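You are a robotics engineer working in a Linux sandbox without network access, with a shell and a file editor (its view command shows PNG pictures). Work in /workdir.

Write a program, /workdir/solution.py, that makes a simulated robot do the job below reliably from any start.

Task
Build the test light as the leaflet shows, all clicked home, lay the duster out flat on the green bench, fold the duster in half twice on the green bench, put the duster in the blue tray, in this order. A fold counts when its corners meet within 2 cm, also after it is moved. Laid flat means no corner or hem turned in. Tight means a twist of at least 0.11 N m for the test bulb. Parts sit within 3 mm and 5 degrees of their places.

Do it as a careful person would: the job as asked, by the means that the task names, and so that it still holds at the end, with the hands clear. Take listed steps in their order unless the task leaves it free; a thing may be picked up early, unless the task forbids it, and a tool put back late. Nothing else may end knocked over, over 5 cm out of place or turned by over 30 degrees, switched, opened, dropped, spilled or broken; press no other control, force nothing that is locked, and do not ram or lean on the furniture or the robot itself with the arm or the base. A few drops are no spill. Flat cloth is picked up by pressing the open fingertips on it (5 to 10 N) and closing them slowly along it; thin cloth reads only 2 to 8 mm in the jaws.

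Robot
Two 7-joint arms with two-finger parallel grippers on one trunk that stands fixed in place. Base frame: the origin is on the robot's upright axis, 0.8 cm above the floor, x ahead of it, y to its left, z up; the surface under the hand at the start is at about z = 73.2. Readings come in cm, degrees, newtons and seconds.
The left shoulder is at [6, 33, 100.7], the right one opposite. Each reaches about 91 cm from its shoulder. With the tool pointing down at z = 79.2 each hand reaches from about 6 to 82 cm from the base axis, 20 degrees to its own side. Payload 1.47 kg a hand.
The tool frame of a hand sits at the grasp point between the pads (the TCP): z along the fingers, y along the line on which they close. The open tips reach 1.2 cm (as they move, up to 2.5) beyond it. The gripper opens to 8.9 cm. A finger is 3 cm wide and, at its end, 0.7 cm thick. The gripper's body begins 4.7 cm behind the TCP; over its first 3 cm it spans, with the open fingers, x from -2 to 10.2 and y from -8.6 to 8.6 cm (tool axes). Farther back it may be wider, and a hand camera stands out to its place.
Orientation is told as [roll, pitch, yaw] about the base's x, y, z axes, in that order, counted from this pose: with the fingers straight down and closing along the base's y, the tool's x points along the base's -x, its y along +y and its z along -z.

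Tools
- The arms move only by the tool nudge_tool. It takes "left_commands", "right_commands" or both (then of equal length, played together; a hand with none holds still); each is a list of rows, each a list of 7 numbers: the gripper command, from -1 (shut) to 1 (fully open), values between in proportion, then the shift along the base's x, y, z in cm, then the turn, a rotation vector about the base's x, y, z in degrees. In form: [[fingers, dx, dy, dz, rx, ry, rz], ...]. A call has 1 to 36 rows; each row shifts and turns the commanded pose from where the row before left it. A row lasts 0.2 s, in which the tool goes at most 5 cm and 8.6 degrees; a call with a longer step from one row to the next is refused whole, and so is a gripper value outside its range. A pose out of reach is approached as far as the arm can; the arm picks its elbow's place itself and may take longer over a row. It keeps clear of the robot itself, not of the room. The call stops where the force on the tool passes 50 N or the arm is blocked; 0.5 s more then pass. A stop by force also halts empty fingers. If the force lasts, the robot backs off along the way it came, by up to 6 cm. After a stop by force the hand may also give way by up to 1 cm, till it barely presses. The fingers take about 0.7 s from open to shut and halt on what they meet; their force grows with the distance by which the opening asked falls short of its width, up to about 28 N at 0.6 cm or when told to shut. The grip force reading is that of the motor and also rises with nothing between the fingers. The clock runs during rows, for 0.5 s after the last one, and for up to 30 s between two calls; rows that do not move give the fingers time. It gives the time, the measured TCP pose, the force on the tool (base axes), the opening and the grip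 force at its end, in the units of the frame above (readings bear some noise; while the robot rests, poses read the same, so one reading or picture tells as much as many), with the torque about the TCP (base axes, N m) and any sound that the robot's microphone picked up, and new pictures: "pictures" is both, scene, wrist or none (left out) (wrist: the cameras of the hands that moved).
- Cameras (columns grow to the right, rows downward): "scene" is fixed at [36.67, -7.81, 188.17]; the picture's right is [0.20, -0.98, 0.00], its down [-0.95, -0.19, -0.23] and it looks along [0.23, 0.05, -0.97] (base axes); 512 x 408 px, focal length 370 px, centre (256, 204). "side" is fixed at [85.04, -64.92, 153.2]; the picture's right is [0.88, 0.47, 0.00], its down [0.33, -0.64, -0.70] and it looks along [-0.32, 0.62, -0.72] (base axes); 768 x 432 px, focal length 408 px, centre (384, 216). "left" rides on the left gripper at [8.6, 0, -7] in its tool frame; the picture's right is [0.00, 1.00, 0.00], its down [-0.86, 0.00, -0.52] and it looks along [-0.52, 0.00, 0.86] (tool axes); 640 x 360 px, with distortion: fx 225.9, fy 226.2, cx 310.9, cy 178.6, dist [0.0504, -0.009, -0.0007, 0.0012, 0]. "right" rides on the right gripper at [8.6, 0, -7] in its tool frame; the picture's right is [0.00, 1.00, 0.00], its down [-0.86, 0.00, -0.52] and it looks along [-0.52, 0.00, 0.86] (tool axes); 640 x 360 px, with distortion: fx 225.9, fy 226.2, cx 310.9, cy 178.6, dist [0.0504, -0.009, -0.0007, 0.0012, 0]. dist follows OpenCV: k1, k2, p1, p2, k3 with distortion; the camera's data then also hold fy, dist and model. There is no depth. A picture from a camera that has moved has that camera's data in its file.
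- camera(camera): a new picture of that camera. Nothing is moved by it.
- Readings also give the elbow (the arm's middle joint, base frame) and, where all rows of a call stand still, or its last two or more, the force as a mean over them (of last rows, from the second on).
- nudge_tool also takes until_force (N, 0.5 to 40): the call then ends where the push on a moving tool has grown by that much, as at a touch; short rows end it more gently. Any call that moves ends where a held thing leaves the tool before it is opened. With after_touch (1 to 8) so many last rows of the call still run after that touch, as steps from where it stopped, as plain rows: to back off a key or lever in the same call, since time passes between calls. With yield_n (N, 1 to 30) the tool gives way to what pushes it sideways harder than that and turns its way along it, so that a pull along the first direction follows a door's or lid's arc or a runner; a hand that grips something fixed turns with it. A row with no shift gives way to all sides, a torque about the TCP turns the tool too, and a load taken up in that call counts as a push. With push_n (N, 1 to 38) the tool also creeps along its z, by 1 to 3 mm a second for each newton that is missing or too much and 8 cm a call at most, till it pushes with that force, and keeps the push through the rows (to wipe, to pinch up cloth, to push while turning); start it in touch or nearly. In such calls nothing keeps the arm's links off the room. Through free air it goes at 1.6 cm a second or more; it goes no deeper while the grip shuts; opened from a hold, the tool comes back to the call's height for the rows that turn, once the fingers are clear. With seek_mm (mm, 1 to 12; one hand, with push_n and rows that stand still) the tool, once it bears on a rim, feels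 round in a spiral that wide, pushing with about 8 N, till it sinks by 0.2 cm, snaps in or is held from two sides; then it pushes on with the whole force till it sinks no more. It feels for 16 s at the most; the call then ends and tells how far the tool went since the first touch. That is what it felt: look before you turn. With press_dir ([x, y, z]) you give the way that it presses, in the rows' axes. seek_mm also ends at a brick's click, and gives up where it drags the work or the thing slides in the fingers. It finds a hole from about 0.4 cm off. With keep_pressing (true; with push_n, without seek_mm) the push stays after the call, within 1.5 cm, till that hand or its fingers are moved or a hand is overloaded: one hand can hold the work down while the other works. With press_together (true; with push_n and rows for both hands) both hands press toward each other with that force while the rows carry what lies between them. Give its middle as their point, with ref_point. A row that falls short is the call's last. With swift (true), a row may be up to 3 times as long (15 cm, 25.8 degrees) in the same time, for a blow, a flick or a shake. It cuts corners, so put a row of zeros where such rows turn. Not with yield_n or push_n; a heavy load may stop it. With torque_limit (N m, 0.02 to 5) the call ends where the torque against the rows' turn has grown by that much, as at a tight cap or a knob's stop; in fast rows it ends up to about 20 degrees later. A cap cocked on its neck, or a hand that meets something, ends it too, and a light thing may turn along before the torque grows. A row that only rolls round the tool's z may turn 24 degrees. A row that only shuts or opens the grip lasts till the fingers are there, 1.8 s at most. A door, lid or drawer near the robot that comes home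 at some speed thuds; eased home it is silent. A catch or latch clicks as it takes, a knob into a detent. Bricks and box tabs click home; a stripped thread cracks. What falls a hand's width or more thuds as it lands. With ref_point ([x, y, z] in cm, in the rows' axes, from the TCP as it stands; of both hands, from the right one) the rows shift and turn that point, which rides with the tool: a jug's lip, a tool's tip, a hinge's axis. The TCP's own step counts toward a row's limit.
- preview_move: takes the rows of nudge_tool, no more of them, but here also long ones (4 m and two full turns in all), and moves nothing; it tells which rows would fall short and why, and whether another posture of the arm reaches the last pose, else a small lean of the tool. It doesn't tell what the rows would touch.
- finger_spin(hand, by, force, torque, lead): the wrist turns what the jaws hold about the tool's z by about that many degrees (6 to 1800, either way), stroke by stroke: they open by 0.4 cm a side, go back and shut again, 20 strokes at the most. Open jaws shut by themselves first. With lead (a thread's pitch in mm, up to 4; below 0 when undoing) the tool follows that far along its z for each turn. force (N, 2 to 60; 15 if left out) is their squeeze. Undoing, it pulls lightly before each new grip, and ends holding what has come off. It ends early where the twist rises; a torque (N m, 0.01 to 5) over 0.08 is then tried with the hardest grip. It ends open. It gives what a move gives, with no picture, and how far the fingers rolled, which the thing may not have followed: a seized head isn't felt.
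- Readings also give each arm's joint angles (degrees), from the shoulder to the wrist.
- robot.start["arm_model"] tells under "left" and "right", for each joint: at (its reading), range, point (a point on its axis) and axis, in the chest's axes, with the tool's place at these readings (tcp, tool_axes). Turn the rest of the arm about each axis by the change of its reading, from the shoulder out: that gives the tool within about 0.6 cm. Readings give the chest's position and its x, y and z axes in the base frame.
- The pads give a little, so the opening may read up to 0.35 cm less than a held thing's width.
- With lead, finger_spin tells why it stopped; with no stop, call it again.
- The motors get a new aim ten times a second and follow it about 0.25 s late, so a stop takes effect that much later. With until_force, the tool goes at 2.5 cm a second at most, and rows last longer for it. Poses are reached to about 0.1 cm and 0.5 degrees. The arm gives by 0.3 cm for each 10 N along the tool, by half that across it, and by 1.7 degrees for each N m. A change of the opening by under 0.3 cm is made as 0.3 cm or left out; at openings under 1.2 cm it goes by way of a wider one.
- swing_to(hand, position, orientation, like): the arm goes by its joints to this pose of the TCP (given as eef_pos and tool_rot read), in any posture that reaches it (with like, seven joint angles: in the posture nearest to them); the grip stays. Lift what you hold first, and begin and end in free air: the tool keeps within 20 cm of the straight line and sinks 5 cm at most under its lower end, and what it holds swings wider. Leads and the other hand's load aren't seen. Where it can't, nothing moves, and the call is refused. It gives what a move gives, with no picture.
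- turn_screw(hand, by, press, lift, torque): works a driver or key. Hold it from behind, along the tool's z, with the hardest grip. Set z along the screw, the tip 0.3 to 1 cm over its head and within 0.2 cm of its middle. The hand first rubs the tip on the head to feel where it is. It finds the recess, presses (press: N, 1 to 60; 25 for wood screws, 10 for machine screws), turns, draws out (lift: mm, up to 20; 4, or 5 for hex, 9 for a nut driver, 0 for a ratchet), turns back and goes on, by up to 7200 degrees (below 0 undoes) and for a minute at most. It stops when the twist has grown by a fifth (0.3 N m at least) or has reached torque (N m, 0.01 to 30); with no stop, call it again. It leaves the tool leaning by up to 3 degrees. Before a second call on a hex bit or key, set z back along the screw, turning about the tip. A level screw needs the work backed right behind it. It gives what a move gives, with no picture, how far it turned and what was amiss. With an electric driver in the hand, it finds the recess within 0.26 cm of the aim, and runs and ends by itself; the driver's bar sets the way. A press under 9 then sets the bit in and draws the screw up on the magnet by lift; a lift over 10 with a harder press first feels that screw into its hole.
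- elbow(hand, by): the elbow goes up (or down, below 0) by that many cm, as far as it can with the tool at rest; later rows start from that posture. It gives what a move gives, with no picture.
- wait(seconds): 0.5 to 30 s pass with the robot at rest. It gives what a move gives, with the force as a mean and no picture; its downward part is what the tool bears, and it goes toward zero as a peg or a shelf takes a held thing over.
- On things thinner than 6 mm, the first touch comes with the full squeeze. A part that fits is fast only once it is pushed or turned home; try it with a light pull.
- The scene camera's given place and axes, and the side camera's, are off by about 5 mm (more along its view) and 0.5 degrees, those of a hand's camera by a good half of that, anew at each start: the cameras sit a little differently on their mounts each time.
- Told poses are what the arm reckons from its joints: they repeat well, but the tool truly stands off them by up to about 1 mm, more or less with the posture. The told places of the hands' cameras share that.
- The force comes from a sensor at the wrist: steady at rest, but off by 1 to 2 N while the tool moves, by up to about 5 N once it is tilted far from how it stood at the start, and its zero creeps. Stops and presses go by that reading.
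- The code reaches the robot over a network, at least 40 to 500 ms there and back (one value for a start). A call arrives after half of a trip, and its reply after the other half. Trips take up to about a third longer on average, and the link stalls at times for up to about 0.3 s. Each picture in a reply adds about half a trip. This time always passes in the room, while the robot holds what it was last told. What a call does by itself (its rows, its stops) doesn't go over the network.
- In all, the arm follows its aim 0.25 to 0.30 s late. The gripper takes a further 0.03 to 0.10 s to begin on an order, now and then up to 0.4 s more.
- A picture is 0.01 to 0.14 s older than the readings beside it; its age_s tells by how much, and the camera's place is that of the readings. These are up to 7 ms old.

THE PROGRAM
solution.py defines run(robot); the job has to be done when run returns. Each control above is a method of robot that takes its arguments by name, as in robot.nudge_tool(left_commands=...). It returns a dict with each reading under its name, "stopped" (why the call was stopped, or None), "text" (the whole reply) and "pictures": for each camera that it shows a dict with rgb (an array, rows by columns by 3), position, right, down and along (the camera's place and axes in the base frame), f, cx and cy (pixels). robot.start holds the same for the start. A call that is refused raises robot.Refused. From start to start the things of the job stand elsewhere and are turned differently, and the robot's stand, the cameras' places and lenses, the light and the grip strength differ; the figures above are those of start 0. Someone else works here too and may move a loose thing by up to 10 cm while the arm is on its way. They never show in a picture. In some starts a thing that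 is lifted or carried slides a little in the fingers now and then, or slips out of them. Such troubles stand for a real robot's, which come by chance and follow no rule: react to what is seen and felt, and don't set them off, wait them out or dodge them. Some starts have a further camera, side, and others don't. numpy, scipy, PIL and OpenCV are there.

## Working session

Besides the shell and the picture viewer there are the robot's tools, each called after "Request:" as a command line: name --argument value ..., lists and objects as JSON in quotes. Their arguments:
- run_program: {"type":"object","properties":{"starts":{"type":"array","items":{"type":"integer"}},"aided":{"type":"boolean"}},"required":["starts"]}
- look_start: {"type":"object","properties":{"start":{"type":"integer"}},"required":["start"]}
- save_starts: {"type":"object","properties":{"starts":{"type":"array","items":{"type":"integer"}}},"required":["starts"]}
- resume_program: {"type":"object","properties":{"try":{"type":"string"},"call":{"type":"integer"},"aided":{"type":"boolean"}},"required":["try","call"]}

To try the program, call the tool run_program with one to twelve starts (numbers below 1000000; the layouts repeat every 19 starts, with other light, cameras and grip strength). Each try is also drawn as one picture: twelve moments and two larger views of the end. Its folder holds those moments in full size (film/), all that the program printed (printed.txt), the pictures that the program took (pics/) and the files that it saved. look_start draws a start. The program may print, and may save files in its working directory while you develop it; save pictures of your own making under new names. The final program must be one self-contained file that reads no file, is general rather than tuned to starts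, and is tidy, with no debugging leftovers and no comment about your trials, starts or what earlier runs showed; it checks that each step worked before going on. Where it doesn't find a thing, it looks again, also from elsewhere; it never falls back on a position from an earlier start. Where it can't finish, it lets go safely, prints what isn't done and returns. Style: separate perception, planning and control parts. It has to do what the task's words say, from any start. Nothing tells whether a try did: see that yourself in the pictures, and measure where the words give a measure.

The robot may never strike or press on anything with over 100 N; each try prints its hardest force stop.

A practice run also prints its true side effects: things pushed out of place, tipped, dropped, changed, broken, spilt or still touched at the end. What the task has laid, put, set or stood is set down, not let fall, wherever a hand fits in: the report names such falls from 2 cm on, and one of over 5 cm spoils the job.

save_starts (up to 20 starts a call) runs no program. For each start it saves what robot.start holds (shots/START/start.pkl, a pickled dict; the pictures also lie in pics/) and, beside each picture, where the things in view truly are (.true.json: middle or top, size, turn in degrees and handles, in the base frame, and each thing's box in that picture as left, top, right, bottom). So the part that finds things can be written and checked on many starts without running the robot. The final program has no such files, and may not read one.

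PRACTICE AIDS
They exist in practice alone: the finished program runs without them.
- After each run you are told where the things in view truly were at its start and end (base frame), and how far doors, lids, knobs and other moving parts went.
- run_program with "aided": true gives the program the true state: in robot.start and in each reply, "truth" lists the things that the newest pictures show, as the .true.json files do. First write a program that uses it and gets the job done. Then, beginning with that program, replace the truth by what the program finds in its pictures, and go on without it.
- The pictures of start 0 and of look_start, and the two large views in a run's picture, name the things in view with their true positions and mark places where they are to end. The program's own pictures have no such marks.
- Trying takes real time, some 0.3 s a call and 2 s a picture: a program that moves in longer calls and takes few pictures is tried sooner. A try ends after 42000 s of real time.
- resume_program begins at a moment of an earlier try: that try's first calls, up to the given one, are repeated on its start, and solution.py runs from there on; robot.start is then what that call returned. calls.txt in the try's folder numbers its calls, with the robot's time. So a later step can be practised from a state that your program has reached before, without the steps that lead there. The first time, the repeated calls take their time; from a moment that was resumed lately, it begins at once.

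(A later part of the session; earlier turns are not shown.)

Request:
run_program --starts '[226,228,230,231,232,233,234,235,236,237,238,282]'

```text
start 226: the program ran to its end; ended at 1047 s after 606 calls; force stops 0; side effects: none; picture: runs/195_start226/film.png
truly, at the start (base frame, cm): skirt ring middle [47.5, -20.7, 74.3], turned -105.0 degrees; bulb holder middle [44.0, -10.1, 75.4], turned 86.0 degrees; test bulb middle [66.4, -5.6, 77.3], turned -78.0 degrees; switch module middle [49.1, -14.3, 74.6], turned -2.0 degrees; fuse bridge middle [70.8, 1.2, 74.1], turned 74.0 degrees; pilot neon middle [49.3, -0.8, 74.1], turned -160.0 degrees; probe terminal middle [47.4, -4.8, 74.1], turned -27.0 degrees; duster middle [58.9, 19.4, 75.0], its own corners [[50.6, 23.6, 73.5], [56.0, 15.1, 73.5], [63.3, 19.4, 76.2], [64.8, 29.7, 73.6]], 29% lying open; green bench top [72.4, -30.2, 73.4], turned -90.0 degrees; blue tray top [57.7, 43.3, 73.8], turned -90.0 degrees; solder reel middle [58.9, -42.2, 77.7], turned -90.0 degrees; folded beige shorts middle [55.6, -44.7, 75.8], turned -89.0 degrees; blue tray middle [57.7, 43.3, 74.8], turned -90.0 degrees; folded beige shorts middle [53.8, -46.2, 74.2], turned -92.0 degrees; red tape middle [52.4, -50.7, 77.6], turned -90.0 degrees
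truly, at the end (base frame, cm): skirt ring middle [60.0, -6.5, 78.3], turned -17.0 degrees; bulb holder middle [60.0, -6.5, 77.6], turned 173.0 degrees; test bulb middle [60.0, -6.5, 81.3], turned 14.0 degrees; switch module middle [60.0, -12.2, 76.8], turned -90.0 degrees; fuse bridge middle [62.0, -17.5, 76.7], turned 90.0 degrees; pilot neon middle [58.0, -15.7, 76.7], turned -10.0 degrees; probe terminal middle [58.0, -18.7, 76.7], turned -59.0 degrees; duster middle [58.4, 44.2, 74.1], its own corners [[51.3, 50.0, 74.0], [51.3, 49.9, 74.1], [51.0, 49.8, 74.2], [51.5, 49.8, 73.9]], 26% lying open; green bench top [72.4, -30.2, 73.4], turned -90.0 degrees; blue tray top [57.7, 43.3, 73.8], turned -90.0 degrees; red tape middle [52.4, -50.7, 77.6], turned -90.0 degrees; blue tray middle [57.7, 43.3, 74.8], turned -90.0 degrees; folded beige shorts middle [55.6, -44.7, 75.8], turned -89.0 degrees; folded beige shorts middle [53.8, -46.2, 74.2], turned -92.0 degrees; solder reel middle [58.9, -42.2, 77.7], turned -90.0 degrees

start 228: the program ran to its end; ended at 1241 s after 604 calls; force stops 0; side effects: none; picture: runs/195_start228/film.png
truly, at the start (base frame, cm): skirt ring middle [49.9, 7.2, 74.5], turned -20.0 degrees; bulb holder middle [47.7, -13.7, 75.6], turned -111.0 degrees; test bulb middle [46.7, -5.9, 75.6], turned -150.0 degrees; switch module middle [41.1, -17.2, 74.8], turned -87.0 degrees; fuse bridge middle [73.8, -14.7, 74.3], turned 166.0 degrees; pilot neon middle [56.5, 2.7, 74.3], turned -66.0 degrees; probe terminal middle [74.8, -7.2, 74.3], turned -104.0 degrees; duster middle [63.7, 20.2, 75.5], its own corners [[54.6, 23.7, 73.7], [59.8, 17.1, 73.7], [67.5, 6.4, 74.9], [69.7, 28.3, 73.7]], 32% lying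 open; green bench top [69.8, -27.5, 73.6], turned -94.0 degrees; blue tray top [60.3, 47.0, 74.0], turned -94.0 degrees; solder reel middle [55.4, -38.4, 78.0], turned -94.0 degrees; folded beige shorts middle [52.0, -40.7, 76.0], turned -93.0 degrees; folded beige shorts middle [50.0, -42.1, 74.4], turned -96.0 degrees; red tape middle [48.3, -46.4, 77.8], turned -94.0 degrees; dish middle [73.4, -45.8, 74.7], turned -94.0 degrees; leaflet middle [93.1, -8.1, 86.9], turned -97.0 degrees
truly, at the end (base frame, cm): skirt ring middle [59.1, -2.9, 78.5], turned 70.0 degrees; bulb holder middle [59.1, -2.9, 77.8], turned -21.0 degrees; test bulb middle [59.1, -2.9, 81.6], turned 93.0 degrees; switch module middle [58.7, -8.6, 77.0], turned 86.0 degrees; fuse bridge middle [60.3, -14.0, 76.9], turned 86.0 degrees; pilot neon middle [56.4, -11.9, 76.9], turned -138.0 degrees; probe terminal middle [56.2, -14.9, 76.9], turned -106.0 degrees; duster middle [60.3, 46.4, 74.4], its own corners [[53.0, 41.3, 74.7], [53.1, 41.0, 74.2], [53.0, 40.7, 74.1], [53.2, 41.7, 74.7]], 26% lying open; green bench top [69.8, -27.5, 73.6], turned -94.0 degrees; blue tray top [60.3, 47.0, 74.0], turned -94.0 degrees; red tape middle [48.3, -46.4, 77.8], turned -94.0 degrees; folded beige shorts middle [52.0, -40.7, 76.0], turned -93.0 degrees; solder reel middle [55.4, -38.4, 78.0], turned -94.0 degrees; folded beige shorts middle [50.0, -42.1, 74.4], turned -96.0 degrees; blue tray middle [60.3, 47.0, 75.0], turned -94.0 degrees; dish middle [73.4, -45.8, 74.7], turned -94.0 degrees

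start 230: the program ran to its end; ended at 1181 s after 656 calls; force stops 0; side effects: none; picture: runs/195_start230/film.png
truly, at the start (base frame, cm): skirt ring middle [35.4, -9.8, 75.4], turned -144.0 degrees; bulb holder middle [39.5, 15.2, 76.5], turned -82.0 degrees; test bulb middle [35.4, 6.1, 76.4], turned 133.0 degrees; switch module middle [51.9, 8.6, 75.7], turned 60.0 degrees; fuse bridge middle [45.9, 11.0, 75.2], turned 31.0 degrees; pilot neon middle [69.4, -6.5, 75.2], turned -53.0 degrees; probe terminal middle [60.6, 12.5, 75.2], turned 27.0 degrees; duster middle [56.8, 24.1, 76.2], its own corners [[51.5, 32.8, 74.6], [51.4, 22.5, 74.6], [57.3, 19.0, 78.1], [66.0, 29.5, 74.6]], 30% lying open; green bench top [62.1, -21.7, 74.5], turned -93.0 degrees; blue tray top [50.8, 52.5, 74.9], turned -93.0 degrees; solder reel middle [48.0, -33.0, 78.8], turned -93.0 degrees; folded beige shorts middle [44.7, -35.4, 76.9], turned -92.0 degrees; folded beige shorts middle [42.7, -36.8, 75.3], turned -94.0 degrees; red tape middle [41.1, -41.1, 78.7], turned -93.0 degrees
truly, at the end (base frame, cm): skirt ring middle [50.8, 2.6, 79.4], turned -53.0 degrees; bulb holder middle [50.8, 2.6, 78.7], turned 3.0 degrees; test bulb middle [50.8, 2.6, 82.5], turned -144.0 degrees; switch module middle [50.5, -3.1, 77.9], turned -93.0 degrees; fuse bridge middle [52.3, -8.4, 77.8], turned 88.0 degrees; pilot neon middle [48.4, -6.4, 77.8], turned -81.0 degrees; probe terminal middle [48.2, -9.4, 77.8], turned -106.0 degrees; duster middle [51.3, 51.6, 75.2], its own corners [[43.9, 46.0, 75.2], [43.9, 46.4, 75.1], [44.0, 46.2, 75.0], [44.1, 46.4, 75.3]], 26% lying open; green bench top [62.1, -21.7, 74.5], turned -93.0 degrees; blue tray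 top [50.8, 52.5, 74.9], turned -93.0 degrees; red tape middle [41.1, -41.1, 78.7], turned -93.0 degrees; solder reel middle [48.0, -33.0, 78.8], turned -93.0 degrees; folded beige shorts middle [44.7, -35.4, 76.9], turned -92.0 degrees; folded beige shorts middle [42.7, -36.8, 75.3], turned -94.0 degrees; blue tray middle [50.8, 52.5, 75.9], turned -93.0 degrees; dish middle [66.2, -39.9, 75.6], turned -93.0 degrees

start 231: the program ran to its end; ended at 1208 s after 710 calls; force stops 0; side effects: none; picture: runs/195_start231/film.png
truly, at the start (base frame, cm): skirt ring middle [37.4, -26.3, 74.2], turned 69.0 degrees; bulb holder middle [42.4, 4.3, 75.3], turned -37.0 degrees; test bulb middle [54.0, -4.7, 75.2], turned 40.0 degrees; switch module middle [44.3, -7.7, 74.5], turned 173.0 degrees; fuse bridge middle [34.6, -18.3, 74.0], turned -163.0 degrees; pilot neon middle [31.3, -12.6, 74.0], turned -121.0 degrees; probe terminal middle [61.7, -35.2, 74.0], turned 73.0 degrees; duster middle [46.4, 14.1, 75.3], its own corners [[43.4, 23.8, 73.4], [40.3, 14.0, 73.4], [46.2, 12.5, 76.6], [56.0, 15.1, 73.5]], 27% lying open; green bench top [59.1, -35.8, 73.3], turned -97.0 degrees; blue tray top [53.3, 39.0, 73.7], turned -97.0 degrees; solder reel middle [44.3, -46.0, 77.6], turned -97.0 degrees; folded beige shorts middle [40.7, -48.2, 75.7], turned -96.0 degrees; folded beige shorts middle [38.7, -49.4, 74.1], turned -98.0 degrees; red tape middle [36.8, -53.7, 77.5], turned -97.0 degrees; dish middle [61.9, -54.2, 74.4], turned -97.0 degrees; leaflet middle [82.6, -8.7, 86.6], turned -93.0 degrees
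truly, at the end (base frame, cm): skirt ring middle [49.6, -10.7, 78.2], turned 159.0 degrees; bulb holder middle [49.6, -10.7, 77.5], turned 52.0 degrees; test bulb middle [49.6, -10.7, 81.3], turned 115.0 degrees; switch module middle [48.9, -16.4, 76.7], turned -97.0 degrees; fuse bridge middle [50.3, -21.9, 76.6], turned 82.0 degrees; pilot neon middle [46.5, -19.6, 76.6], turned -104.0 degrees; probe terminal middle [46.2, -22.6, 76.6], turned -144.0 degrees; duster middle [54.8, 39.3, 74.8], its own corners [[49.7, 42.7, 73.9], [47.8, 46.4, 73.8], [48.1, 37.1, 73.8], [45.9, 40.4, 74.4]], 27% lying open; green bench top [59.1, -35.8, 73.3], turned -97.0 degrees; blue tray top [53.3, 39.0, 73.7], turned -97.0 degrees; red tape middle [36.8, -53.7, 77.5], turned -97.0 degrees; solder reel middle [44.3, -46.0, 77.6], turned -97.0 degrees; folded beige shorts middle [40.7, -48.2, 75.7], turned -96.0 degrees; folded beige shorts middle [38.7, -49.4, 74.1], turned -98.0 degrees; blue tray middle [53.3, 39.0, 74.7], turned -97.0 degrees; dish middle [61.9, -54.2, 74.4], turned -97.0 degrees
The duster: stopped in row 2 (left hand): the arm was blocked (forearm on something outside); the commanded pose is now the measured one; looking again.
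The duster is in the tray, but it doesn't lie neatly.

start 232: the program ran to its end; ended at 1283 s after 672 calls; force stops 0; side effects: none; picture: runs/195_start232/film.png
truly, at the start (base frame, cm): skirt ring middle [35.9, -24.2, 74.5], turned 78.0 degrees; bulb holder middle [42.2, 2.9, 75.6], turned -35.0 degrees; test bulb middle [66.7, 3.6, 75.6], turned 118.0 degrees; switch module middle [43.8, -22.6, 74.8], turned 171.0 degrees; fuse bridge middle [38.2, -12.1, 74.3], turned -1.0 degrees; pilot neon middle [37.5, -6.5, 74.3], turned 15.0 degrees; probe terminal middle [57.4, -13.9, 74.3], turned 80.0 degrees; duster middle [56.2, 17.5, 75.4], its own corners [[49.1, 25.4, 73.9], [50.8, 15.9, 73.8], [56.4, 13.4, 77.1], [62.1, 22.8, 73.7]], 27% lying open; green bench top [63.7, -33.4, 73.6], turned -93.0 degrees; blue tray top [51.9, 40.6, 74.0], turned -93.0 degrees; solder reel middle [49.6, -44.8, 78.0], turned -93.0 degrees; folded beige shorts middle [46.3, -47.3, 76.0], turned -91.0 degrees; folded beige shorts middle [44.3, -48.7, 74.4], turned -94.0 degrees; red tape middle [42.8, -53.0, 77.8], turned -93.0 degrees
truly, at the end (base frame, cm): skirt ring middle [52.2, -9.2, 78.5], turned -88.0 degrees; bulb holder middle [52.2, -9.2, 77.8], turned 57.0 degrees; test bulb middle [52.2, -9.2, 81.6], turned 126.0 degrees; switch module middle [52.0, -14.9, 77.0], turned 87.0 degrees; fuse bridge middle [53.7, -20.3, 76.9], turned 87.0 degrees; pilot neon middle [49.8, -18.3, 76.9], turned -100.0 degrees; probe terminal middle [49.7, -21.3, 76.9], turned -72.0 degrees; duster middle [52.8, 41.2, 74.3], its own corners [[45.8, 46.5, 74.5], [46.0, 47.5, 74.3], [46.1, 47.5, 74.2], [46.3, 47.5, 74.1]], 27% lying open; green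 bench top [63.7, -33.4, 73.6], turned -93.0 degrees; blue tray top [51.9, 40.6, 74.0], turned -93.0 degrees; red tape middle [42.8, -53.0, 77.8], turned -93.0 degrees; blue tray middle [51.9, 40.6, 75.0], turned -93.0 degrees; folded beige shorts middle [46.3, -47.3, 76.0], turned -91.0 degrees; solder reel middle [49.6, -44.8, 78.0], turned -93.0 degrees; folded beige shorts middle [44.3, -48.7, 74.4], turned -94.0 degrees; dish middle [67.9, -51.7, 74.7], turned -93.0 degrees
Looking under the duster: there is no room to drag it.

start 233: the program ran to its end; ended at 1200 s after 680 calls; force stops 0; side effects: none; picture: runs/195_start233/film.png
truly, at the start (base frame, cm): skirt ring middle [34.1, -12.0, 75.3], turned -160.0 degrees; bulb holder middle [29.0, -4.1, 76.4], turned -80.0 degrees; test bulb middle [33.4, 5.0, 76.3], turned -70.0 degrees; switch module middle [57.0, -8.7, 75.5], turned -85.0 degrees; fuse bridge middle [56.2, 11.4, 75.1], turned 114.0 degrees; pilot neon middle [35.3, -5.8, 75.1], turned -128.0 degrees; probe terminal middle [56.9, -20.8, 75.1], turned -84.0 degrees; duster middle [44.5, 18.4, 76.1], its own corners [[37.2, 25.3, 76.3], [37.8, 15.9, 74.4], [40.6, 6.2, 77.2], [52.0, 22.4, 74.4]], 33% lying open; green bench top [56.7, -27.3, 74.4], turned -94.0 degrees; blue tray top [46.4, 47.0, 74.8], turned -94.0 degrees; solder reel middle [42.4, -38.4, 78.7], turned -94.0 degrees; leaflet middle [73.6, -11.8, 87.6], turned -103.0 degrees; folded beige shorts middle [39.0, -40.8, 76.8], turned -92.0 degrees; folded beige shorts middle [37.1, -42.1, 75.1], turned -95.0 degrees; blue tray middle [46.4, 47.0, 75.8], turned -94.0 degrees; red tape middle [35.4, -46.5, 78.5], turned -94.0 degrees
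truly, at the end (base frame, cm): skirt ring middle [45.7, -2.9, 79.3], turned -83.0 degrees; bulb holder middle [45.7, -2.9, 78.6], turned -4.0 degrees; test bulb middle [45.7, -2.9, 82.3], turned 120.0 degrees; switch module middle [45.3, -8.6, 77.7], turned -93.0 degrees; fuse bridge middle [47.0, -14.0, 77.7], turned 86.0 degrees; pilot neon middle [43.1, -11.9, 77.6], turned -23.0 degrees; probe terminal middle [42.9, -14.9, 77.7], turned 137.0 degrees; duster middle [47.3, 46.4, 75.0], its own corners [[39.9, 41.2, 74.9], [40.0, 40.9, 75.0], [39.9, 41.0, 75.1], [40.2, 41.0, 74.8]], 26% lying open; green bench top [56.7, -27.3, 74.4], turned -94.0 degrees; blue tray top [46.4, 47.0, 74.8], turned -94.0 degrees; red tape middle [35.4, -46.5, 78.5], turned -94.0 degrees; solder reel middle [42.4, -38.4, 78.7], turned -94.0 degrees; blue tray middle [46.4, 47.0, 75.8], turned -94.0 degrees; folded beige shorts middle [39.0, -40.8, 76.8], turned -92.0 degrees; folded beige shorts middle [37.1, -42.1, 75.1], turned -95.0 degrees; dish middle [60.5, -45.6, 75.5], turned -94.0 degrees

start 234: the program ran to its end; ended at 1066 s after 644 calls; force stops 0; side effects: none; picture: runs/195_start234/film.png
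truly, at the start (base frame, cm): skirt ring middle [47.5, -4.3, 74.0], turned 3.0 degrees; bulb holder middle [40.4, -2.6, 75.1], turned -11.0 degrees; test bulb middle [72.0, 1.7, 75.0], turned 21.0 degrees; switch module middle [41.1, -23.0, 74.3], turned 96.0 degrees; fuse bridge middle [62.0, 1.8, 73.8], turned -10.0 degrees; pilot neon middle [47.3, 10.0, 73.8], turned 140.0 degrees; probe terminal middle [36.1, -18.9, 73.8], turned -36.0 degrees; duster middle [52.6, 18.7, 75.0], its own corners [[45.4, 25.4, 73.2], [49.7, 16.0, 73.3], [53.0, 5.6, 76.7], [63.3, 25.9, 73.2]], 36% lying open; green bench top [67.9, -27.5, 73.1], turned -87.0 degrees; blue tray top [49.5, 45.3, 73.5], turned -87.0 degrees; solder reel middle [55.0, -40.1, 77.4], turned -87.0 degrees; folded beige shorts middle [51.9, -42.8, 75.5], turned -86.0 degrees; folded beige shorts middle [50.1, -44.4, 73.9], turned -89.0 degrees; red tape middle [48.9, -48.9, 77.3], turned -87.0 degrees; blue tray middle [49.5, 45.3, 74.5], turned -87.0 degrees
truly, at the end (base frame, cm): skirt ring middle [54.3, -4.4, 78.0], turned 89.0 degrees; bulb holder middle [54.3, -4.4, 77.3], turned 75.0 degrees; test bulb middle [54.3, -4.4, 81.1], turned 134.0 degrees; switch module middle [54.6, -10.1, 76.5], turned -87.0 degrees; fuse bridge middle [56.9, -15.3, 76.4], turned -87.0 degrees; pilot neon middle [52.8, -13.7, 76.4], turned -87.0 degrees; probe terminal middle [52.9, -16.6, 76.4], turned -10.0 degrees; duster middle [48.6, 44.2, 73.8], its own corners [[56.1, 39.2, 73.8], [56.3, 39.1, 73.7], [56.4, 39.0, 73.6], [56.0, 39.3, 73.9]], 26% lying open; green bench top [67.9, -27.5, 73.1], turned -87.0 degrees; blue tray top [49.5, 45.3, 73.5], turned -87.0 degrees; red tape middle [48.9, -48.9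, 77.3], turned -87.0 degrees; blue tray middle [49.5, 45.3, 74.5], turned -87.0 degrees; folded beige shorts middle [51.9, -42.8, 75.5], turned -86.0 degrees; folded beige shorts middle [50.1, -44.4, 73.9], turned -89.0 degrees; solder reel middle [55.0, -40.1, 77.4], turned -87.0 degrees; grey shorts middle [59.0, -84.4, 76.5], its own corners (two of the hem, then the upper outer ends) [[54.4, -83.5, 73.3], [55.9, -96.5, 73.3], [66.3, -95.9, 73.7], [68.2, -80.9, 73.3]], the middle of its top edge [61.4, -91.8, 73.3], 18% lying open

start 235: the program ran to its end; ended at 1496 s after 728 calls; force stops 0; side effects: none; picture: runs/195_start235/film.png
truly, at the start (base frame, cm): skirt ring middle [47.0, 3.4, 75.0], turned 119.0 degrees; bulb holder middle [46.3, -4.8, 76.1], turned 66.0 degrees; test bulb middle [66.3, 1.5, 76.0], turned -125.0 degrees; switch module middle [52.9, -5.7, 75.2], turned 42.0 degrees; fuse bridge middle [78.1, -13.1, 74.8], turned 59.0 degrees; pilot neon middle [70.1, -20.6, 74.8], turned -152.0 degrees; probe terminal middle [70.7, -11.9, 74.8], turned -110.0 degrees; duster middle [55.4, 21.6, 76.0], its own corners [[44.8, 24.7, 74.2], [52.3, 17.6, 74.2], [59.9, 9.3, 75.3], [58.6, 29.7, 74.2]], 32% lying open; green bench top [77.3, -24.1, 74.1], turned -79.0 degrees; blue tray top [48.9, 45.3, 74.5], turned -79.0 degrees; blue tray middle [48.9, 45.3, 75.5], turned -79.0 degrees; solder reel middle [66.2, -38.4, 78.4], turned -79.0 degrees; folded beige shorts middle [63.5, -41.6, 76.5], turned -78.0 degrees; folded beige shorts middle [61.9, -43.4, 74.8], turned -81.0 degrees
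truly, at the end (base frame, cm): skirt ring middle [60.6, -3.3, 79.0], turned -176.0 degrees; bulb holder middle [60.6, -3.2, 78.3], turned 132.0 degrees; test bulb middle [60.6, -3.2, 82.0], turned 87.0 degrees; switch module middle [61.6, -8.8, 77.4], turned 101.0 degrees; fuse bridge middle [64.6, -13.6, 77.4], turned -79.0 degrees; pilot neon middle [60.3, -12.6, 77.3], turned 128.0 degrees; probe terminal middle [60.9, -15.5, 77.4], turned -48.0 degrees; duster middle [48.3, 44.6, 74.8], its own corners [[56.6, 40.2, 74.6], [56.2, 40.1, 74.8], [56.5, 40.3, 74.9], [56.5, 40.3, 74.5]], 26% lying open; green bench top [77.3, -24.1, 74.1], turned -79.0 degrees; blue tray top [48.9, 45.3, 74.5], turned -79.0 degrees; blue tray middle [48.9, 45.3, 75.5], turned -79.0 degrees; red tape middle [61.4, -48.0, 78.3], turned -79.0 degrees; folded beige shorts middle [63.5, -41.6, 76.5], turned -78.0 degrees; folded beige shorts middle [61.9, -43.4, 74.8], turned -81.0 degrees; solder reel middle [66.2, -38.4, 78.4], turned -79.0 degrees
The fuse bridge: it has moved; looking again.

start 236: the program ran to its end; ended at 1384 s after 717 calls; force stops 0; side effects: none; picture: runs/195_start236/film.png
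truly, at the start (base frame, cm): skirt ring middle [42.4, 8.3, 74.6], turned 146.0 degrees; bulb holder middle [40.4, -16.7, 75.7], turned 95.0 degrees; test bulb middle [59.8, -1.3, 75.6], turned 77.0 degrees; switch module middle [43.1, -6.6, 74.8], turned -167.0 degrees; fuse bridge middle [72.6, -8.4, 74.4], turned -174.0 degrees; pilot neon middle [74.3, -25.4, 74.4], turned -142.0 degrees; probe terminal middle [64.0, 7.9, 74.4], turned -40.0 degrees; duster middle [51.1, 13.9, 75.6], its own corners [[43.7, 21.1, 73.8], [48.2, 12.1, 73.9], [53.3, 9.7, 76.8], [55.9, 21.2, 73.7]], 29% lying open; green bench top [66.9, -23.2, 73.7], turned -88.0 degrees; blue tray top [48.8, 49.6, 74.1], turned -88.0 degrees; red tape middle [47.7, -44.5, 77.9], turned -88.0 degrees; folded beige shorts middle [50.7, -38.5, 76.1], turned -86.0 degrees; solder reel middle [53.9, -35.8, 78.0], turned -88.0 degrees; folded beige shorts middle [48.9, -40.0, 74.4], turned -89.0 degrees; blue tray middle [48.8, 49.6, 75.1], turned -88.0 degrees; grey shorts middle [57.6, -80.1, 77.0], its own corners (two of the hem, then the upper outer ends) [[53.0, -79.2, 73.8], [54.4, -92.2, 73.8], [64.9, -91.6, 74.2], [66.8, -76.7, 73.9]], the middle of its top edge [59.9, -87.5, 73.8], 18% lying open
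truly, at the end (base frame, cm): skirt ring middle [53.4, -0.1, 78.6], turned -130.0 degrees; bulb holder middle [53.4, 0.0, 77.9], turned -175.0 degrees; test bulb middle [53.4, 0.0, 81.6], turned 133.0 degrees; switch module middle [53.6, -5.7, 77.0], turned -88.0 degrees; fuse bridge middle [55.8, -11.0, 77.0], turned -88.0 degrees; pilot neon middle [51.8, -9.3, 76.9], turned -148.0 degrees; probe terminal middle [51.9, -12.3, 77.0], turned 75.0 degrees; duster middle [49.6, 50.8, 74.3], its own corners [[42.2, 56.3, 74.2], [42.1, 56.2, 74.3], [42.0, 56.1, 74.5], [42.4, 56.2, 74.1]], 26% lying open; green bench top [66.9, -23.2, 73.7], turned -88.0 degrees; blue tray top [48.8, 49.6, 74.1], turned -88.0 degrees; red tape middle [47.7, -44.5, 77.9], turned -88.0 degrees; blue tray middle [48.8, 49.6, 75.1], turned -88.0 degrees; folded beige shorts middle [50.7, -38.5, 76.1], turned -86.0 degrees; solder reel middle [53.9, -35.8, 78.0], turned -88.0 degrees; folded beige shorts middle [48.9, -40.0, 74.4], turned -89.0 degrees; dish middle [72.6, -41.0, 74.8], turned -88.0 degrees
The probe terminal: it isn't in the fingers; looking again.
The pilot neon: stopped (right hand): the held thing left the tool; the commanded pose is now the measured one; looking again.

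start 237: the program ran to its end; ended at 1142 s after 630 calls; force stops 0; side effects: none; picture: runs/195_start237/film.png
truly, at the start (base frame, cm): skirt ring middle [46.0, -1.6, 74.2], turned -144.0 degrees; bulb holder middle [36.9, -9.4, 75.3], turned 153.0 degrees; test bulb middle [67.5, -9.0, 75.3], turned -64.0 degrees; switch module middle [44.0, 12.4, 74.5], turned -145.0 degrees; fuse bridge middle [73.1, -0.4, 74.0], turned 132.0 degrees; pilot neon middle [60.5, -20.3, 74.0], turned 128.0 degrees; probe terminal middle [68.5, -22.6, 74.0], turned 56.0 degrees; duster middle [60.7, 22.8, 75.3], its own corners [[53.8, 29.5, 74.1], [56.8, 21.3, 73.7], [60.6, 17.7, 76.9], [65.5, 29.3, 73.4]], 26% lying open; green bench top [63.3, -26.4, 73.4], turned -104.0 degrees; blue tray top [66.3, 48.5, 73.7], turned -104.0 degrees; solder reel middle [47.3, -34.9, 77.7], turned -104.0 degrees; folded beige shorts middle [43.5, -36.6, 75.8], turned -103.0 degrees; folded beige shorts middle [41.4, -37.6, 74.1], turned -105.0 degrees; red tape middle [39.0, -41.6, 77.5], turned -104.0 degrees; dish middle [63.9, -45.1, 74.4], turned -104.0 degrees; leaflet middle [89.9, -5.0, 86.6], turned -105.0 degrees
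truly, at the end (base frame, cm): skirt ring middle [56.8, -0.5, 78.2], turned -62.0 degrees; bulb holder middle [56.8, -0.5, 77.5], turned -121.0 degrees; test bulb middle [56.8, -0.5, 81.3], turned 134.0 degrees; switch module middle [55.5, -6.0, 76.7], turned 76.0 degrees; fuse bridge middle [56.1, -11.6, 76.7], turned -103.0 degrees; pilot neon middle [52.7, -8.9, 76.6], turned -96.0 degrees; probe terminal middle [52.0, -11.8, 76.7], turned -116.0 degrees; duster middle [67.0, 49.0, 74.0], its own corners [[61.8, 56.3, 73.9], [61.4, 56.1, 74.0], [61.1, 56.0, 74.2], [61.7, 56.3, 73.8]], 26% lying open; green bench top [63.3, -26.4, 73.4], turned -104.0 degrees; blue tray top [66.3, 48.5, 73.7], turned -104.0 degrees; red tape middle [39.0, -41.6, 77.5], turned -104.0 degrees; solder reel middle [47.3, -34.9, 77.7], turned -104.0 degrees; folded beige shorts middle [43.5, -36.6, 75.8], turned -103.0 degrees; folded beige shorts middle [41.4, -37.6, 74.1], turned -105.0 degrees; dish middle [63.9, -45.1, 74.4], turned -104.0 degrees; blue tray middle [66.3, 48.5, 74.7], turned -104.0 degrees

start 238: the program ran to its end; ended at 1374 s after 717 calls; force stops 0; side effects: none; picture: runs/195_start238/film.png
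truly, at the start (base frame, cm): skirt ring middle [42.9, -14.4, 75.5], turned -165.0 degrees; bulb holder middle [73.3, -5.7, 76.6], turned 55.0 degrees; test bulb middle [46.6, 0.5, 76.5], turned 160.0 degrees; switch module middle [69.5, -13.2, 75.7], turned 115.0 degrees; fuse bridge middle [62.4, 3.1, 75.3], turned 36.0 degrees; pilot neon middle [49.5, -9.0, 75.3], turned 156.0 degrees; probe terminal middle [60.5, -23.7, 75.3], turned 92.0 degrees; duster middle [54.9, 20.9, 76.2], its own corners [[49.1, 29.4, 74.6], [50.1, 19.6, 74.7], [55.7, 14.1, 76.9], [60.2, 25.5, 74.6]], 30% lying open; green bench top [65.2, -29.4, 74.6], turned -98.0 degrees; blue tray top [61.2, 45.5, 75.0], turned -98.0 degrees; solder reel middle [50.1, -39.3, 78.9], turned -98.0 degrees; folded beige shorts middle [46.5, -41.3, 77.0], turned -97.0 degrees; folded beige shorts middle [44.5, -42.5, 75.3], turned -100.0 degrees; red tape middle [42.4, -46.7, 78.7], turned -98.0 degrees; blue tray middle [61.2, 45.5, 76.0], turned -98.0 degrees
truly, at the end (base frame, cm): skirt ring middle [56.4, -4.1, 79.5], turned -79.0 degrees; bulb holder middle [56.4, -4.1, 78.8], turned 152.0 degrees; test bulb middle [56.4, -4.1, 82.5], turned 101.0 degrees; switch module middle [55.5, -9.7, 77.9], turned -98.0 degrees; fuse bridge middle [56.7, -15.3, 77.9], turned -98.0 degrees; pilot neon middle [53.0, -12.9, 77.8], turned -78.0 degrees; probe terminal middle [52.6, -15.9, 77.9], turned 61.0 degrees; duster middle [62.1, 46.0, 75.2], its own corners [[56.1, 53.2, 75.3], [56.2, 52.7, 75.7], [56.1, 52.9, 75.0], [56.0, 52.4, 75.1]], 27% lying open; green bench top [65.2, -29.4, 74.6], turned -98.0 degrees; blue tray top [61.2, 45.5, 75.0], turned -98.0 degrees; red tape middle [42.4, -46.7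, 78.7], turned -98.0 degrees; folded beige shorts middle [46.5, -41.3, 77.0], turned -97.0 degrees; solder reel middle [50.1, -39.3, 78.9], turned -98.0 degrees; blue tray middle [61.2, 45.5, 76.0], turned -98.0 degrees; folded beige shorts middle [44.5, -42.5, 75.3], turned -100.0 degrees; dish middle [67.5, -47.9, 75.7], turned -98.0 degrees

start 282: the program ran to its end; ended at 1468 s after 803 calls; force stops 0; side effects: none; picture: runs/195_start282/film.png
truly, at the start (base frame, cm): skirt ring middle [36.4, 0.4, 75.0], turned -64.0 degrees; bulb holder middle [54.6, 24.3, 76.1], turned 142.0 degrees; test bulb middle [41.4, 13.3, 76.0], turned 180.0 degrees; switch module middle [35.3, 30.5, 75.2], turned 71.0 degrees; fuse bridge middle [44.9, 21.2, 74.8], turned 59.0 degrees; pilot neon middle [65.0, 25.9, 74.8], turned 72.0 degrees; probe terminal middle [67.9, 19.6, 74.8], turned -24.0 degrees; duster middle [48.5, 39.1, 75.6], its own corners [[38.8, 40.5, 74.1], [46.3, 34.9, 74.2], [50.8, 37.5, 77.2], [50.8, 50.3, 74.3]], 29% lying open; green bench top [67.2, -4.9, 74.1], turned -78.0 degrees; blue tray top [36.8, 63.7, 74.5], turned -78.0 degrees; solder reel middle [56.6, -19.5, 78.4], turned -78.0 degrees; folded beige shorts middle [54.0, -22.7, 76.5], turned -76.0 degrees; folded beige shorts middle [52.5, -24.5, 74.8], turned -79.0 degrees; red tape middle [52.1, -29.2, 78.2], turned -78.0 degrees; blue tray middle [36.8, 63.7, 75.5], turned -78.0 degrees; leaflet middle [80.5, 25.6, 87.3], turned -78.0 degrees
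truly, at the end (base frame, cm): skirt ring middle [49.9, 15.5, 79.0], turned 24.0 degrees; bulb holder middle [49.9, 15.5, 78.3], turned -130.0 degrees; test bulb middle [49.9, 15.5, 82.0], turned 116.0 degrees; switch module middle [51.2, 10.0, 77.4], turned -77.0 degrees; fuse bridge middle [54.3, 5.3, 77.4], turned -78.0 degrees; pilot neon middle [50.0, 6.2, 77.3], turned -81.0 degrees; probe terminal middle [50.6, 3.3, 77.4], turned 11.0 degrees; duster middle [36.2, 62.7, 74.8], its own corners [[44.5, 59.3, 74.7], [44.4, 59.5, 75.2], [44.4, 58.2, 74.5], [44.2, 58.4, 74.6]], 26% lying open; green bench top [67.2, -4.9, 74.1], turned -78.0 degrees; blue tray top [36.8, 63.7, 74.5], turned -78.0 degrees; red tape middle [52.1, -29.2, 78.2], turned -78.0 degrees; blue tray middle [36.8, 63.7, 75.5], turned -78.0 degrees; folded beige shorts middle [54.0, -22.7, 76.5], turned -76.0 degrees; folded beige shorts middle [52.5, -24.5, 74.8], turned -79.0 degrees; solder reel middle [56.6, -19.5, 78.4], turned -78.0 degrees; dish middle [76.0, -21.4, 75.2], turned -78.0 degrees
```

View /workdir/runs/195_start231/film.png

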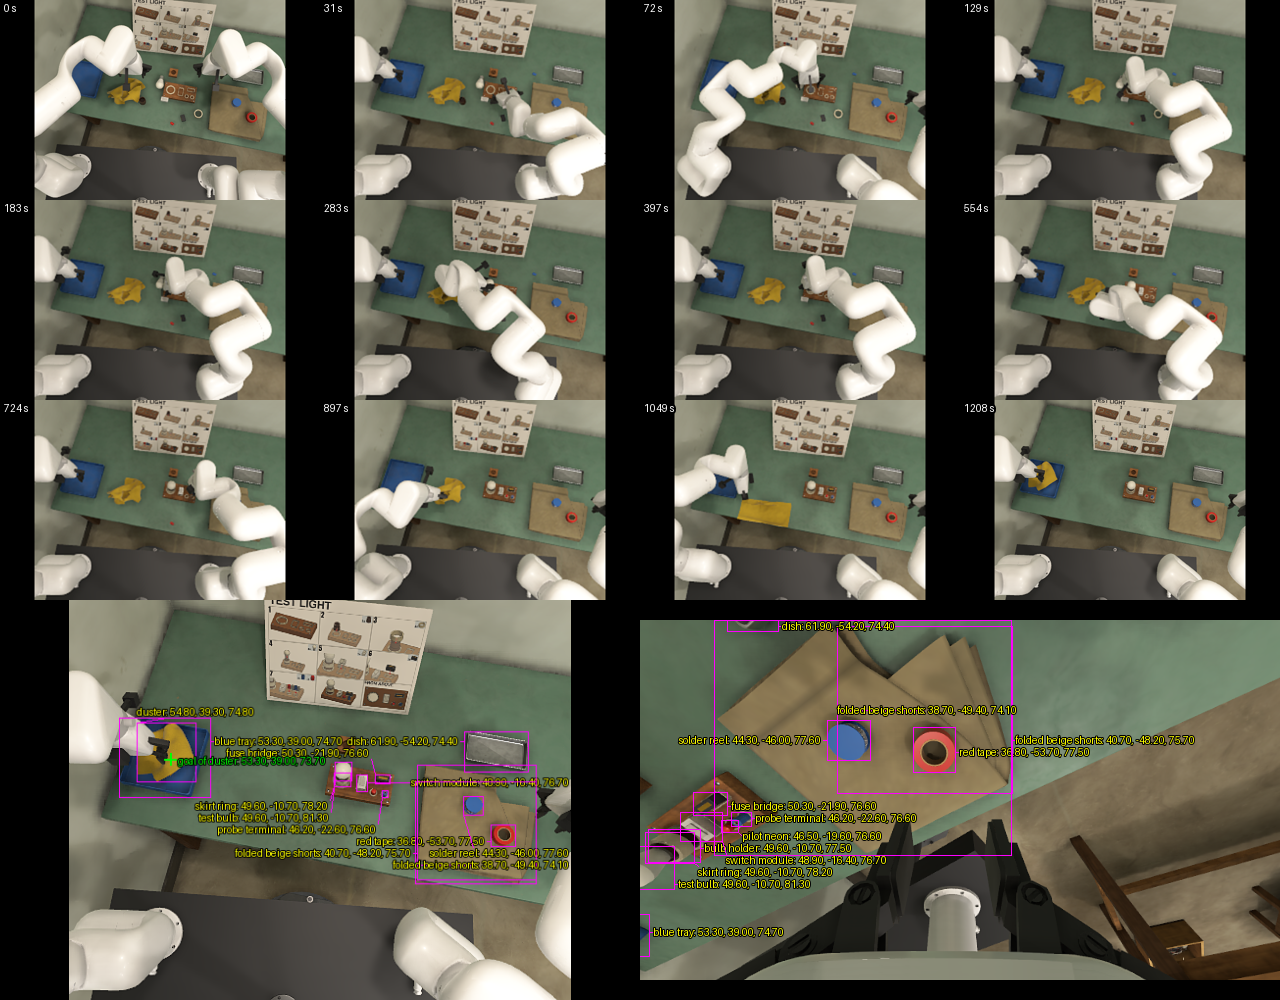

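```bash
cd /workdir; ls runs/195_start231 runs/195_start231/film; tail -130 runs/195_start231/calls.txt | awk '{printf "%s %s %s | ",$1,$2,$4}'; echo; ls runs/195_start231/pics | tail -50 | tr '\n' ' '; cat dev/lastp.py; cat src/80_duster.py
```

```text
runs/195_start231:
calls.txt
film
film.png
pics
printed.txt
solution.py

runs/195_start231/film:
00_0s.png
01_31s.png
02_72s.png
03_129s.png
04_183s.png
05_283s.png
06_397s.png
07_554s.png
08_724s.png
09_897s.png
10_1049s.png
11_1208s.png
578 954.2 nudge_tool | 579 955.5 nudge_tool | 580 958.1 swing_to | 581 959.7 nudge_tool | 582 960.9 wait | 583 961.0 camera | 584 963.1 swing_to | 585 964.2 wait | 586 964.2 camera | 587 971.8 swing_to | 588 973.6 nudge_tool | 589 976.0 swing_to | 590 978.9 nudge_tool | 591 979.9 wait | 592 980.0 camera | 593 981.1 nudge_tool | 594 984.3 nudge_tool | 595 985.3 nudge_tool | 596 987.9 nudge_tool | 597 990.2 nudge_tool | 598 991.4 nudge_tool | 599 992.6 nudge_tool | 600 993.8 nudge_tool | 601 996.9 swing_to | 602 997.9 nudge_tool | 603 1000.5 swing_to | 604 1001.6 wait | 605 1001.7 camera | 606 1003.4 swing_to | 607 1004.5 wait | 608 1004.5 camera | 609 1009.8 swing_to | 610 1011.4 nudge_tool | 611 1014.3 swing_to | 612 1016.3 nudge_tool | 613 1017.4 wait | 614 1017.4 camera | 615 1018.5 nudge_tool | 616 1020.9 nudge_tool | 617 1021.7 nudge_tool | 618 1023.7 nudge_tool | 619 1025.6 nudge_tool | 620 1028.8 nudge_tool | 621 1029.8 elbow | 622 1033.6 nudge_tool | 623 1035.4 nudge_tool | 624 1038.2 nudge_tool | 625 1039.3 wait | 626 1039.3 camera | 627 1039.4 camera | 628 1045.7 nudge_tool | 629 1046.8 nudge_tool | 630 1049.3 swing_to | 631 1051.0 swing_to | 632 1052.4 nudge_tool | 633 1053.5 wait | 634 1053.5 camera | 635 1066.3 swing_to | 636 1067.5 nudge_tool | 637 1068.7 nudge_tool | 638 1073.3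 nudge_tool | 639 1074.5 nudge_tool | 640 1076.0 swing_to | 641 1077.3 nudge_tool | 642 1078.3 wait | 643 1078.4 camera | 644 1088.2 swing_to | 645 1089.5 nudge_tool | 646 1090.7 nudge_tool | 647 1092.5 nudge_tool | 648 1093.7 nudge_tool | 649 1095.5 swing_to | 650 1096.7 nudge_tool | 651 1097.8 wait | 652 1097.8 camera | 653 1101.1 swing_to | 654 1102.2 wait | 655 1102.2 camera | 656 1103.8 nudge_tool | 657 1107.0 nudge_tool | 658 1109.8 nudge_tool | 659 1110.9 wait | 660 1111.0 camera | 661 1116.5 nudge_tool | 662 1118.3 swing_to | 663 1119.9 nudge_tool | 664 1121.0 wait | 665 1121.1 camera | 666 1122.7 swing_to | 667 1123.8 wait | 668 1123.9 camera | 669 1125.6 swing_to | 670 1126.7 wait | 671 1126.8 camera | 672 1144.3 swing_to | 673 1145.5 nudge_tool | 674 1146.7 nudge_tool | 675 1151.9 nudge_tool | 676 1153.2 nudge_tool | 677 1154.7 swing_to | 678 1155.9 nudge_tool | 679 1156.9 wait | 680 1157.0 camera | 681 1160.4 swing_to | 682 1161.8 nudge_tool | 683 1162.9 wait | 684 1162.9 camera | 685 1167.9 swing_to | 686 1168.9 wait | 687 1169.0 camera | 688 1170.3 nudge_tool | 689 1173.5 nudge_tool | 690 1181.3 nudge_tool | 691 1183.0 nudge_tool | 692 1188.2 nudge_tool | 693 1190.7 swing_to | 694 1192.3 nudge_tool | 695 1193.4 wait | 696 1193.5 camera | 697 1195.2 nudge_tool | 698 1197.0 swing_to | 699 1198.2 swing_to | 700 1199.1 nudge_tool | 701 1200.1 wait | 702 1200.2 camera | 703 1201.4 nudge_tool | 704 1204.3 swing_to | 705 1205.4 wait | 706 1205.4 camera | 707 1208.1 swing_to | 
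617_left.json 617_left.png 620_left.json 620_left.png 630_left.json 630_left.png 639_left.json 639_left.png 642_left.json 642_left.png 648_left.json 648_left.png 662_left.json 662_left.png 665_left.json 665_left.png 671_left.json 671_left.png 683_left.json 683_left.png 684_right.json 684_right.png 692_left.json 692_left.png 701_left.json 701_left.png 710_left.json 710_left.png 713_left.json 713_left.png 719_left.json 719_left.png 724_left.json 724_left.png 727_left.json 727_left.png 730_left.json 730_left.png 739_left.json 739_left.png 743_left.json 743_left.png 747_left.json 747_left.png 756_left.json 756_left.png 762_left.json 762_left.png 766_left.json 766_left.png import cv2,numpy as np,glob,sys
r=sys.argv[1].replace(':','_start'); a,b=map(int,sys.argv[2:4])
fs=sorted(glob.glob('runs/%s/pics/*_[lr]*.png'%r),key=lambda f:int(f.split('/')[-1].split('_')[0]))[a:b or None]
ims=[]
for f in fs:
    im=cv2.imread(f)[:320,110:510]; im=cv2.resize(im,(225,180),interpolation=cv2.INTER_AREA); cv2.putText(im,f.split('/')[-1][:-4],(3,15),0,.5,(255,255,255),1); ims.append(im)
while len(ims)%6: ims.append(0*ims[0])
cv2.imwrite('m.png',np.vstack([np.hstack(ims[i:i+6]) for i in range(0,len(ims),6)]))
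class Folder:
    """Lays the duster out flat, folds it twice and puts it in the tray. It looks at the duster before each step."""

    TUGS = np.array([(1, 1), (-1, -1), (1, -1), (-1, 1)])

    def __init__(self, cell):
        self.cell, self.scene, self.hand, self.planner = cell, cell.scene, cell.use(cell.left), None
        self.folds, self.tugs, self.misses, self.is_hem_bent = [], 0, 0, False
        self.survey()
        self.place = self.last_seen = np.array([self.scene.low[0] + 21, (self.scene.tray[1, 3] - 1) / 2])

    def survey(self):
        """Looks over the bench between the board and the wall."""
        views, wall = [], self.scene.high[1]
        for x, y in ((0, 8), (14, 27), (-10, 30), (-3, wall - 15), (8, wall - 20), (-12, wall - 20)):
            try:
                views.append(self.cell.look(self.hand, slab(24, 24, 0, 1) + (x, y, 0), 34))
                if len(views) > 3:
                    return self.scene.update_duster_side(views)
            except Mishap as mishap:
                print(f"Looking for the tray: {mishap}.")
        raise Failure("the blue tray is nowhere to be seen")

    def find_tray(self):
        """Looks for the tray where it was, and else all over."""
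        try:
            self.scene.update_tray([self.cell.look(self.hand, apply(self.scene.tray, TRAY * 1.15), 32)])
        except Mishap:
            self.survey()

    def finish(self):
        """Takes whichever step the duster needs next. If no way is found for one, the bench is looked over anew."""
        dead_ends = 0
        for _ in self.cell.rounds(45):
            try:
                duster, self.planner = self.look(), FoldPlanner(self.scene, self.cell.hands)
                if len(self.folds) == 2 and self.is_stowed(duster):
                    return
                while self.folds and not is_folded(duster, self.folds):
                    self.folds.pop()
                if not self.folds and not is_flat(duster, allowance=self.tugs > 11):
                    self.spread(duster)
                else:
                    (self.fold_first, self.fold_second, self.stow)[len(self.folds)](duster)
            except Mishap as mishap:
                print(f"The duster: {mishap}; looking again.")
                for hand in self.cell.hands:
                    hand.let_go()
                if isinstance(mishap, NoWay):
                    dead_ends += 1
                    if dead_ends > 7:
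                        break
                    self.survey()
        raise Failure("the duster won't take its shape")

    def is_in_tray(self, places):
        return np.abs(apply(inverse(self.scene.tray), at_height(places, 0))).max() < TRAY_SIDE / 2

    def is_stowed(self, duster):
        """Whether the duster lies in the tray. There it can't be put right, since the tray would slide along with it."""
        self.find_tray()
        if self.is_in_tray(duster.middle) and not (self.is_in_tray(duster.points) and is_folded(duster, self.folds)):
            print("The duster is in the tray, but it doesn't lie neatly.")
        return self.is_in_tray(duster.middle)

    def level(self):
        """The height of the duster's outline."""
        return 0.15 + 0.2 * len(self.folds) + TRAY_FLOOR * self.is_in_tray(self.last_seen)

    def look(self):
        """The duster's whole outline, from above the place where it should be or else from wherever it is found."""
        hand, side = self.cell.use(self.hand), (34, 30, 19)[len(self.folds)]
        elsewhere = iter([self.place, self.scene.tray[:2, 3], (10, 10), (-10, 10), (15, 40)])
        area, views = slab(side, side, 0, 0) + at_height(self.last_seen, 0), []
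        for _ in range(9):
            views.append(self.cell.look(hand, area, 5 + side))
            duster = Outline.find(views, "yellow", self.level(), (self.scene.low[0] - 4, -10), (30, self.scene.high[1]))
            if not duster:
                area = slab(side, side, 0, 0) + at_height(next(elsewhere, self.place), 0)
            elif len(duster.hidden):
                area = at_height(duster.hidden[::8, None] + 2 * self.TUGS, 0).reshape(-1, 3)
            else:
                self.last_seen = duster.middle
                return duster
        raise Failure("the duster is nowhere to be seen")

    def check_unmoved(self, hand, duster):
        hand.rest()
        if not duster.is_seen_in(hand.view(), "yellow"):
            raise Mishap("it has moved")

    def spread(self, duster):
        """Drags the next corner out; what trails behind it is drawn flat. If that won't do, it is draped in between."""
        space, way = self.scene.space(more=[self.hand.stands]), self.TUGS[self.tugs % 4]
        self.tugs += 1
        if self.tugs > 5 and self.tugs % 5 == 2:
            self.drape(space, duster)
        else:
            goal = np.maximum(self.place + way * (16.5, 13.5), self.scene.low + 1.7)
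            self.hand.drag(space, plan_tug(space, self.hand, duster, way, goal), TUG_OPENING)
        self.last_seen = self.place

    def drape(self, space, duster):
        """Slides the bluntest corner out over the bench's front edge, where it falls open, and back.

        A hand that has too little room there presses on the duster farther back than its middle.
        """
        corner = bearing(min(duster.corners().reshape(4, 2) - duster.middle, key=length))
        places = np.array([self.place - (6, 0), (self.scene.low[0] + 5, self.place[1]), self.place])
        for back, angle in itertools.product((0, 4, 8), sorted(wrap(np.array([135, -135]) - corner), key=abs)):
            poses = plan_turn(space, self.hand, duster.middle + back * heading(-angle), places + back * BACK, angle)
            if poses is not None:
                break
        self.hand.drag(space, poses, TURN_OPENING)

    def fold_first(self, duster):
        """Both hands drag the flat duster to the front edge, lift it and swing it along so briskly that its lower end trails."""
        near = duster.corners()[0]
        carry = self.planner.first_fold(length(near[0] - near[1]), THIN_OVERHANG + (0, -0.25, 0.25)[self.misses % 3])
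        if not carry:
            raise NoWay("the hands can't reach its corners")
        team, self.cell.parked = Team(*self.cell.hands), []
        presses = [scoop.pressing(at_height(near.mean(0), 0), heading(bearing(near[0] - near[1]) - 90)) for scoop in carry.scoops]
        for hand, pose in zip(team.hands, presses):
            hand.travel(self.scene.space(), raised(pose, 4), TUG_OPENING)
        self.check_unmoved(self.hand, duster)
        team.slide([presses, [scoop.pressing(carry.start, BACK) for scoop in carry.scoops]])
        team.move(raised(team.poses, 2.5))
        team.move(carry.taking[0], opening=FULL_OPENING)
        self.take_hem(team, carry)
        team.move(*carry.way[:-3], step=2.5)
        team.move(*carry.way[-3:-1], step=4.99)
        team.move(carry.way[-1], step=1.8)
        offsets = self.find_hem(team, carry, DUSTER_SIDE)
        skew = (offsets[0] - offsets[1]) @ carry.along / DUSTER_SIDE
        self.fold_over(team, carry, [offsets.mean(0) - (0, 0.2) + scoop.aside * skew * carry.along for scoop in carry.scoops])

    def fold_second(self, duster):
        lengthwise = duster.axes(self.folds[0])[1]
        carry = self.prepare(duster, self.planner.second_fold, self.handiest([lengthwise, -lengthwise]))
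        if carry:
            team = self.pick_up(duster, carry)
            offset = self.find_hem(team, carry, DUSTER_SIDE / 2).mean(0)
            self.fold_over(team, carry, [offset + 0.25 * carry.along - (0, np.clip(offset[1] / 2, -0.3, 0.3))])

    def stow(self, duster):
        """Carries the duster by a hem, near the four corners so that they stay together."""
        self.planner, way = FoldPlanner(self.scene, self.cell.hands), self.handiest([duster.axes(fold)[0] for fold in self.folds])
        aside = -STOW_ASIDE * np.sign(sum(self.folds) @ duster.axes(way)[1])
        carry = self.prepare(duster, lambda ends: self.planner.stow(ends, aside), way)
        if carry:
            team = self.pick_up(duster, carry)
            self.last_seen = self.scene.tray[:2, 3]
            team.glide(carry.landing, Scoop.RELEASE, 1.4)

    def handiest(self, ways):
        """The one of the duster's directions that is to point to the back. A hem that was caught badly is turned away."""
        return max(ways, key=lambda way: way[0] - 3 * (self.is_hem_bent and way[0] > 0.8))

    def prepare(self, duster, plan, way):
        """The planned carry, if a hem juts over the front edge and the way points to the back.

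        Else the duster is turned where there is room for that, and slid to the edge.
        """
        angle, ends = -bearing(way), duster.ends(way, FOLDED_LENGTHS[len(self.folds) - 1])
        carry = abs(angle) < 5 and -0.4 < self.planner.edge - ends[0, 0] - THICK_OVERHANG < 0.7 and plan(ends)
        if not carry:
            space, place = self.scene.space(), self.planner.scooping_place(plan, length(ends[1] - ends[0]))
            is_close = abs(angle) < 10 and abs(duster.middle[1] - place[1]) < 4
            places = [place] if is_close else [(place[0] + 4, self.place[1]), place + (3, 0), place]
            self.hand.drag(space, plan_turn(space, self.hand, ends.mean(0), places, angle), TURN_OPENING)
            self.folds = [heading(bearing(fold) + angle) for fold in self.folds]
            self.last_seen, self.is_hem_bent = place, False
        return carry

    def pick_up(self, duster, carry):
        hand = self.cell.use(carry.scoops[0].hand)
        hand.travel(self.scene.space(), carry.taking[0, 0], FULL_OPENING)
        self.check_unmoved(hand, duster)
        self.take_hem(Team(hand), carry)
        Team(hand).move(*carry.way, step=1.8)
        return Team(hand)

    def take_hem(self, team, carry):
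        """Scoops the hem up. A grip that misses a layer or bunches the hem is let go, though less readily each time."""
        team.move(carry.taking[1], step=2)
        team.glide(carry.taking[2:], Scoop.OPENINGS[2:], 0.8)
        thin, thick = np.add(GRIP_READINGS[len(self.folds)], self.misses // 2 * np.array([-0.04, 0.1]))
        if not all(max(thin, 0.1) < hand.opening < thick for hand in team.hands):
            self.misses, self.is_hem_bent = self.misses + 1, True
            team.glide(self.planner.putting_back(carry), Scoop.RELEASE[3:], 1.4)
            raise Mishap("its hem wasn't caught well")
        self.misses, self.is_hem_bent = 0, False
        for hand in team.hands:
            hand.raise_elbow()

    @staticmethod
    def find_hem(team, carry, width):
        """How far the left and the right corner of the hem that is on the bench lie from their planned places."""
        team.hands[0].rest()
        views, offsets = [hand.view() for hand in team.hands], []
        for view, side in zip((views[0], views[-1]), heading(bearing(carry.along) + (90, -90)) * np.sign(carry.along[0])):
            place = carry.hem + side * width / 2
            outline = Outline.find([view], "yellow", 0.15, place - 14, place + 14)
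            corner = outline and outline.corner_near(place, side - carry.along)
            if corner is None:
                raise Mishap("it doesn't lie as it should")
            offsets.append(corner - place)
        return np.array(offsets)

    def fold_over(self, team, carry, offsets):
        self.folds.append(carry.along)
        self.last_seen = carry.hem + carry.along * DUSTER_SIDE / 4
        team.glide(self.planner.landing(carry, offsets), Scoop.RELEASE, 1.4)
```

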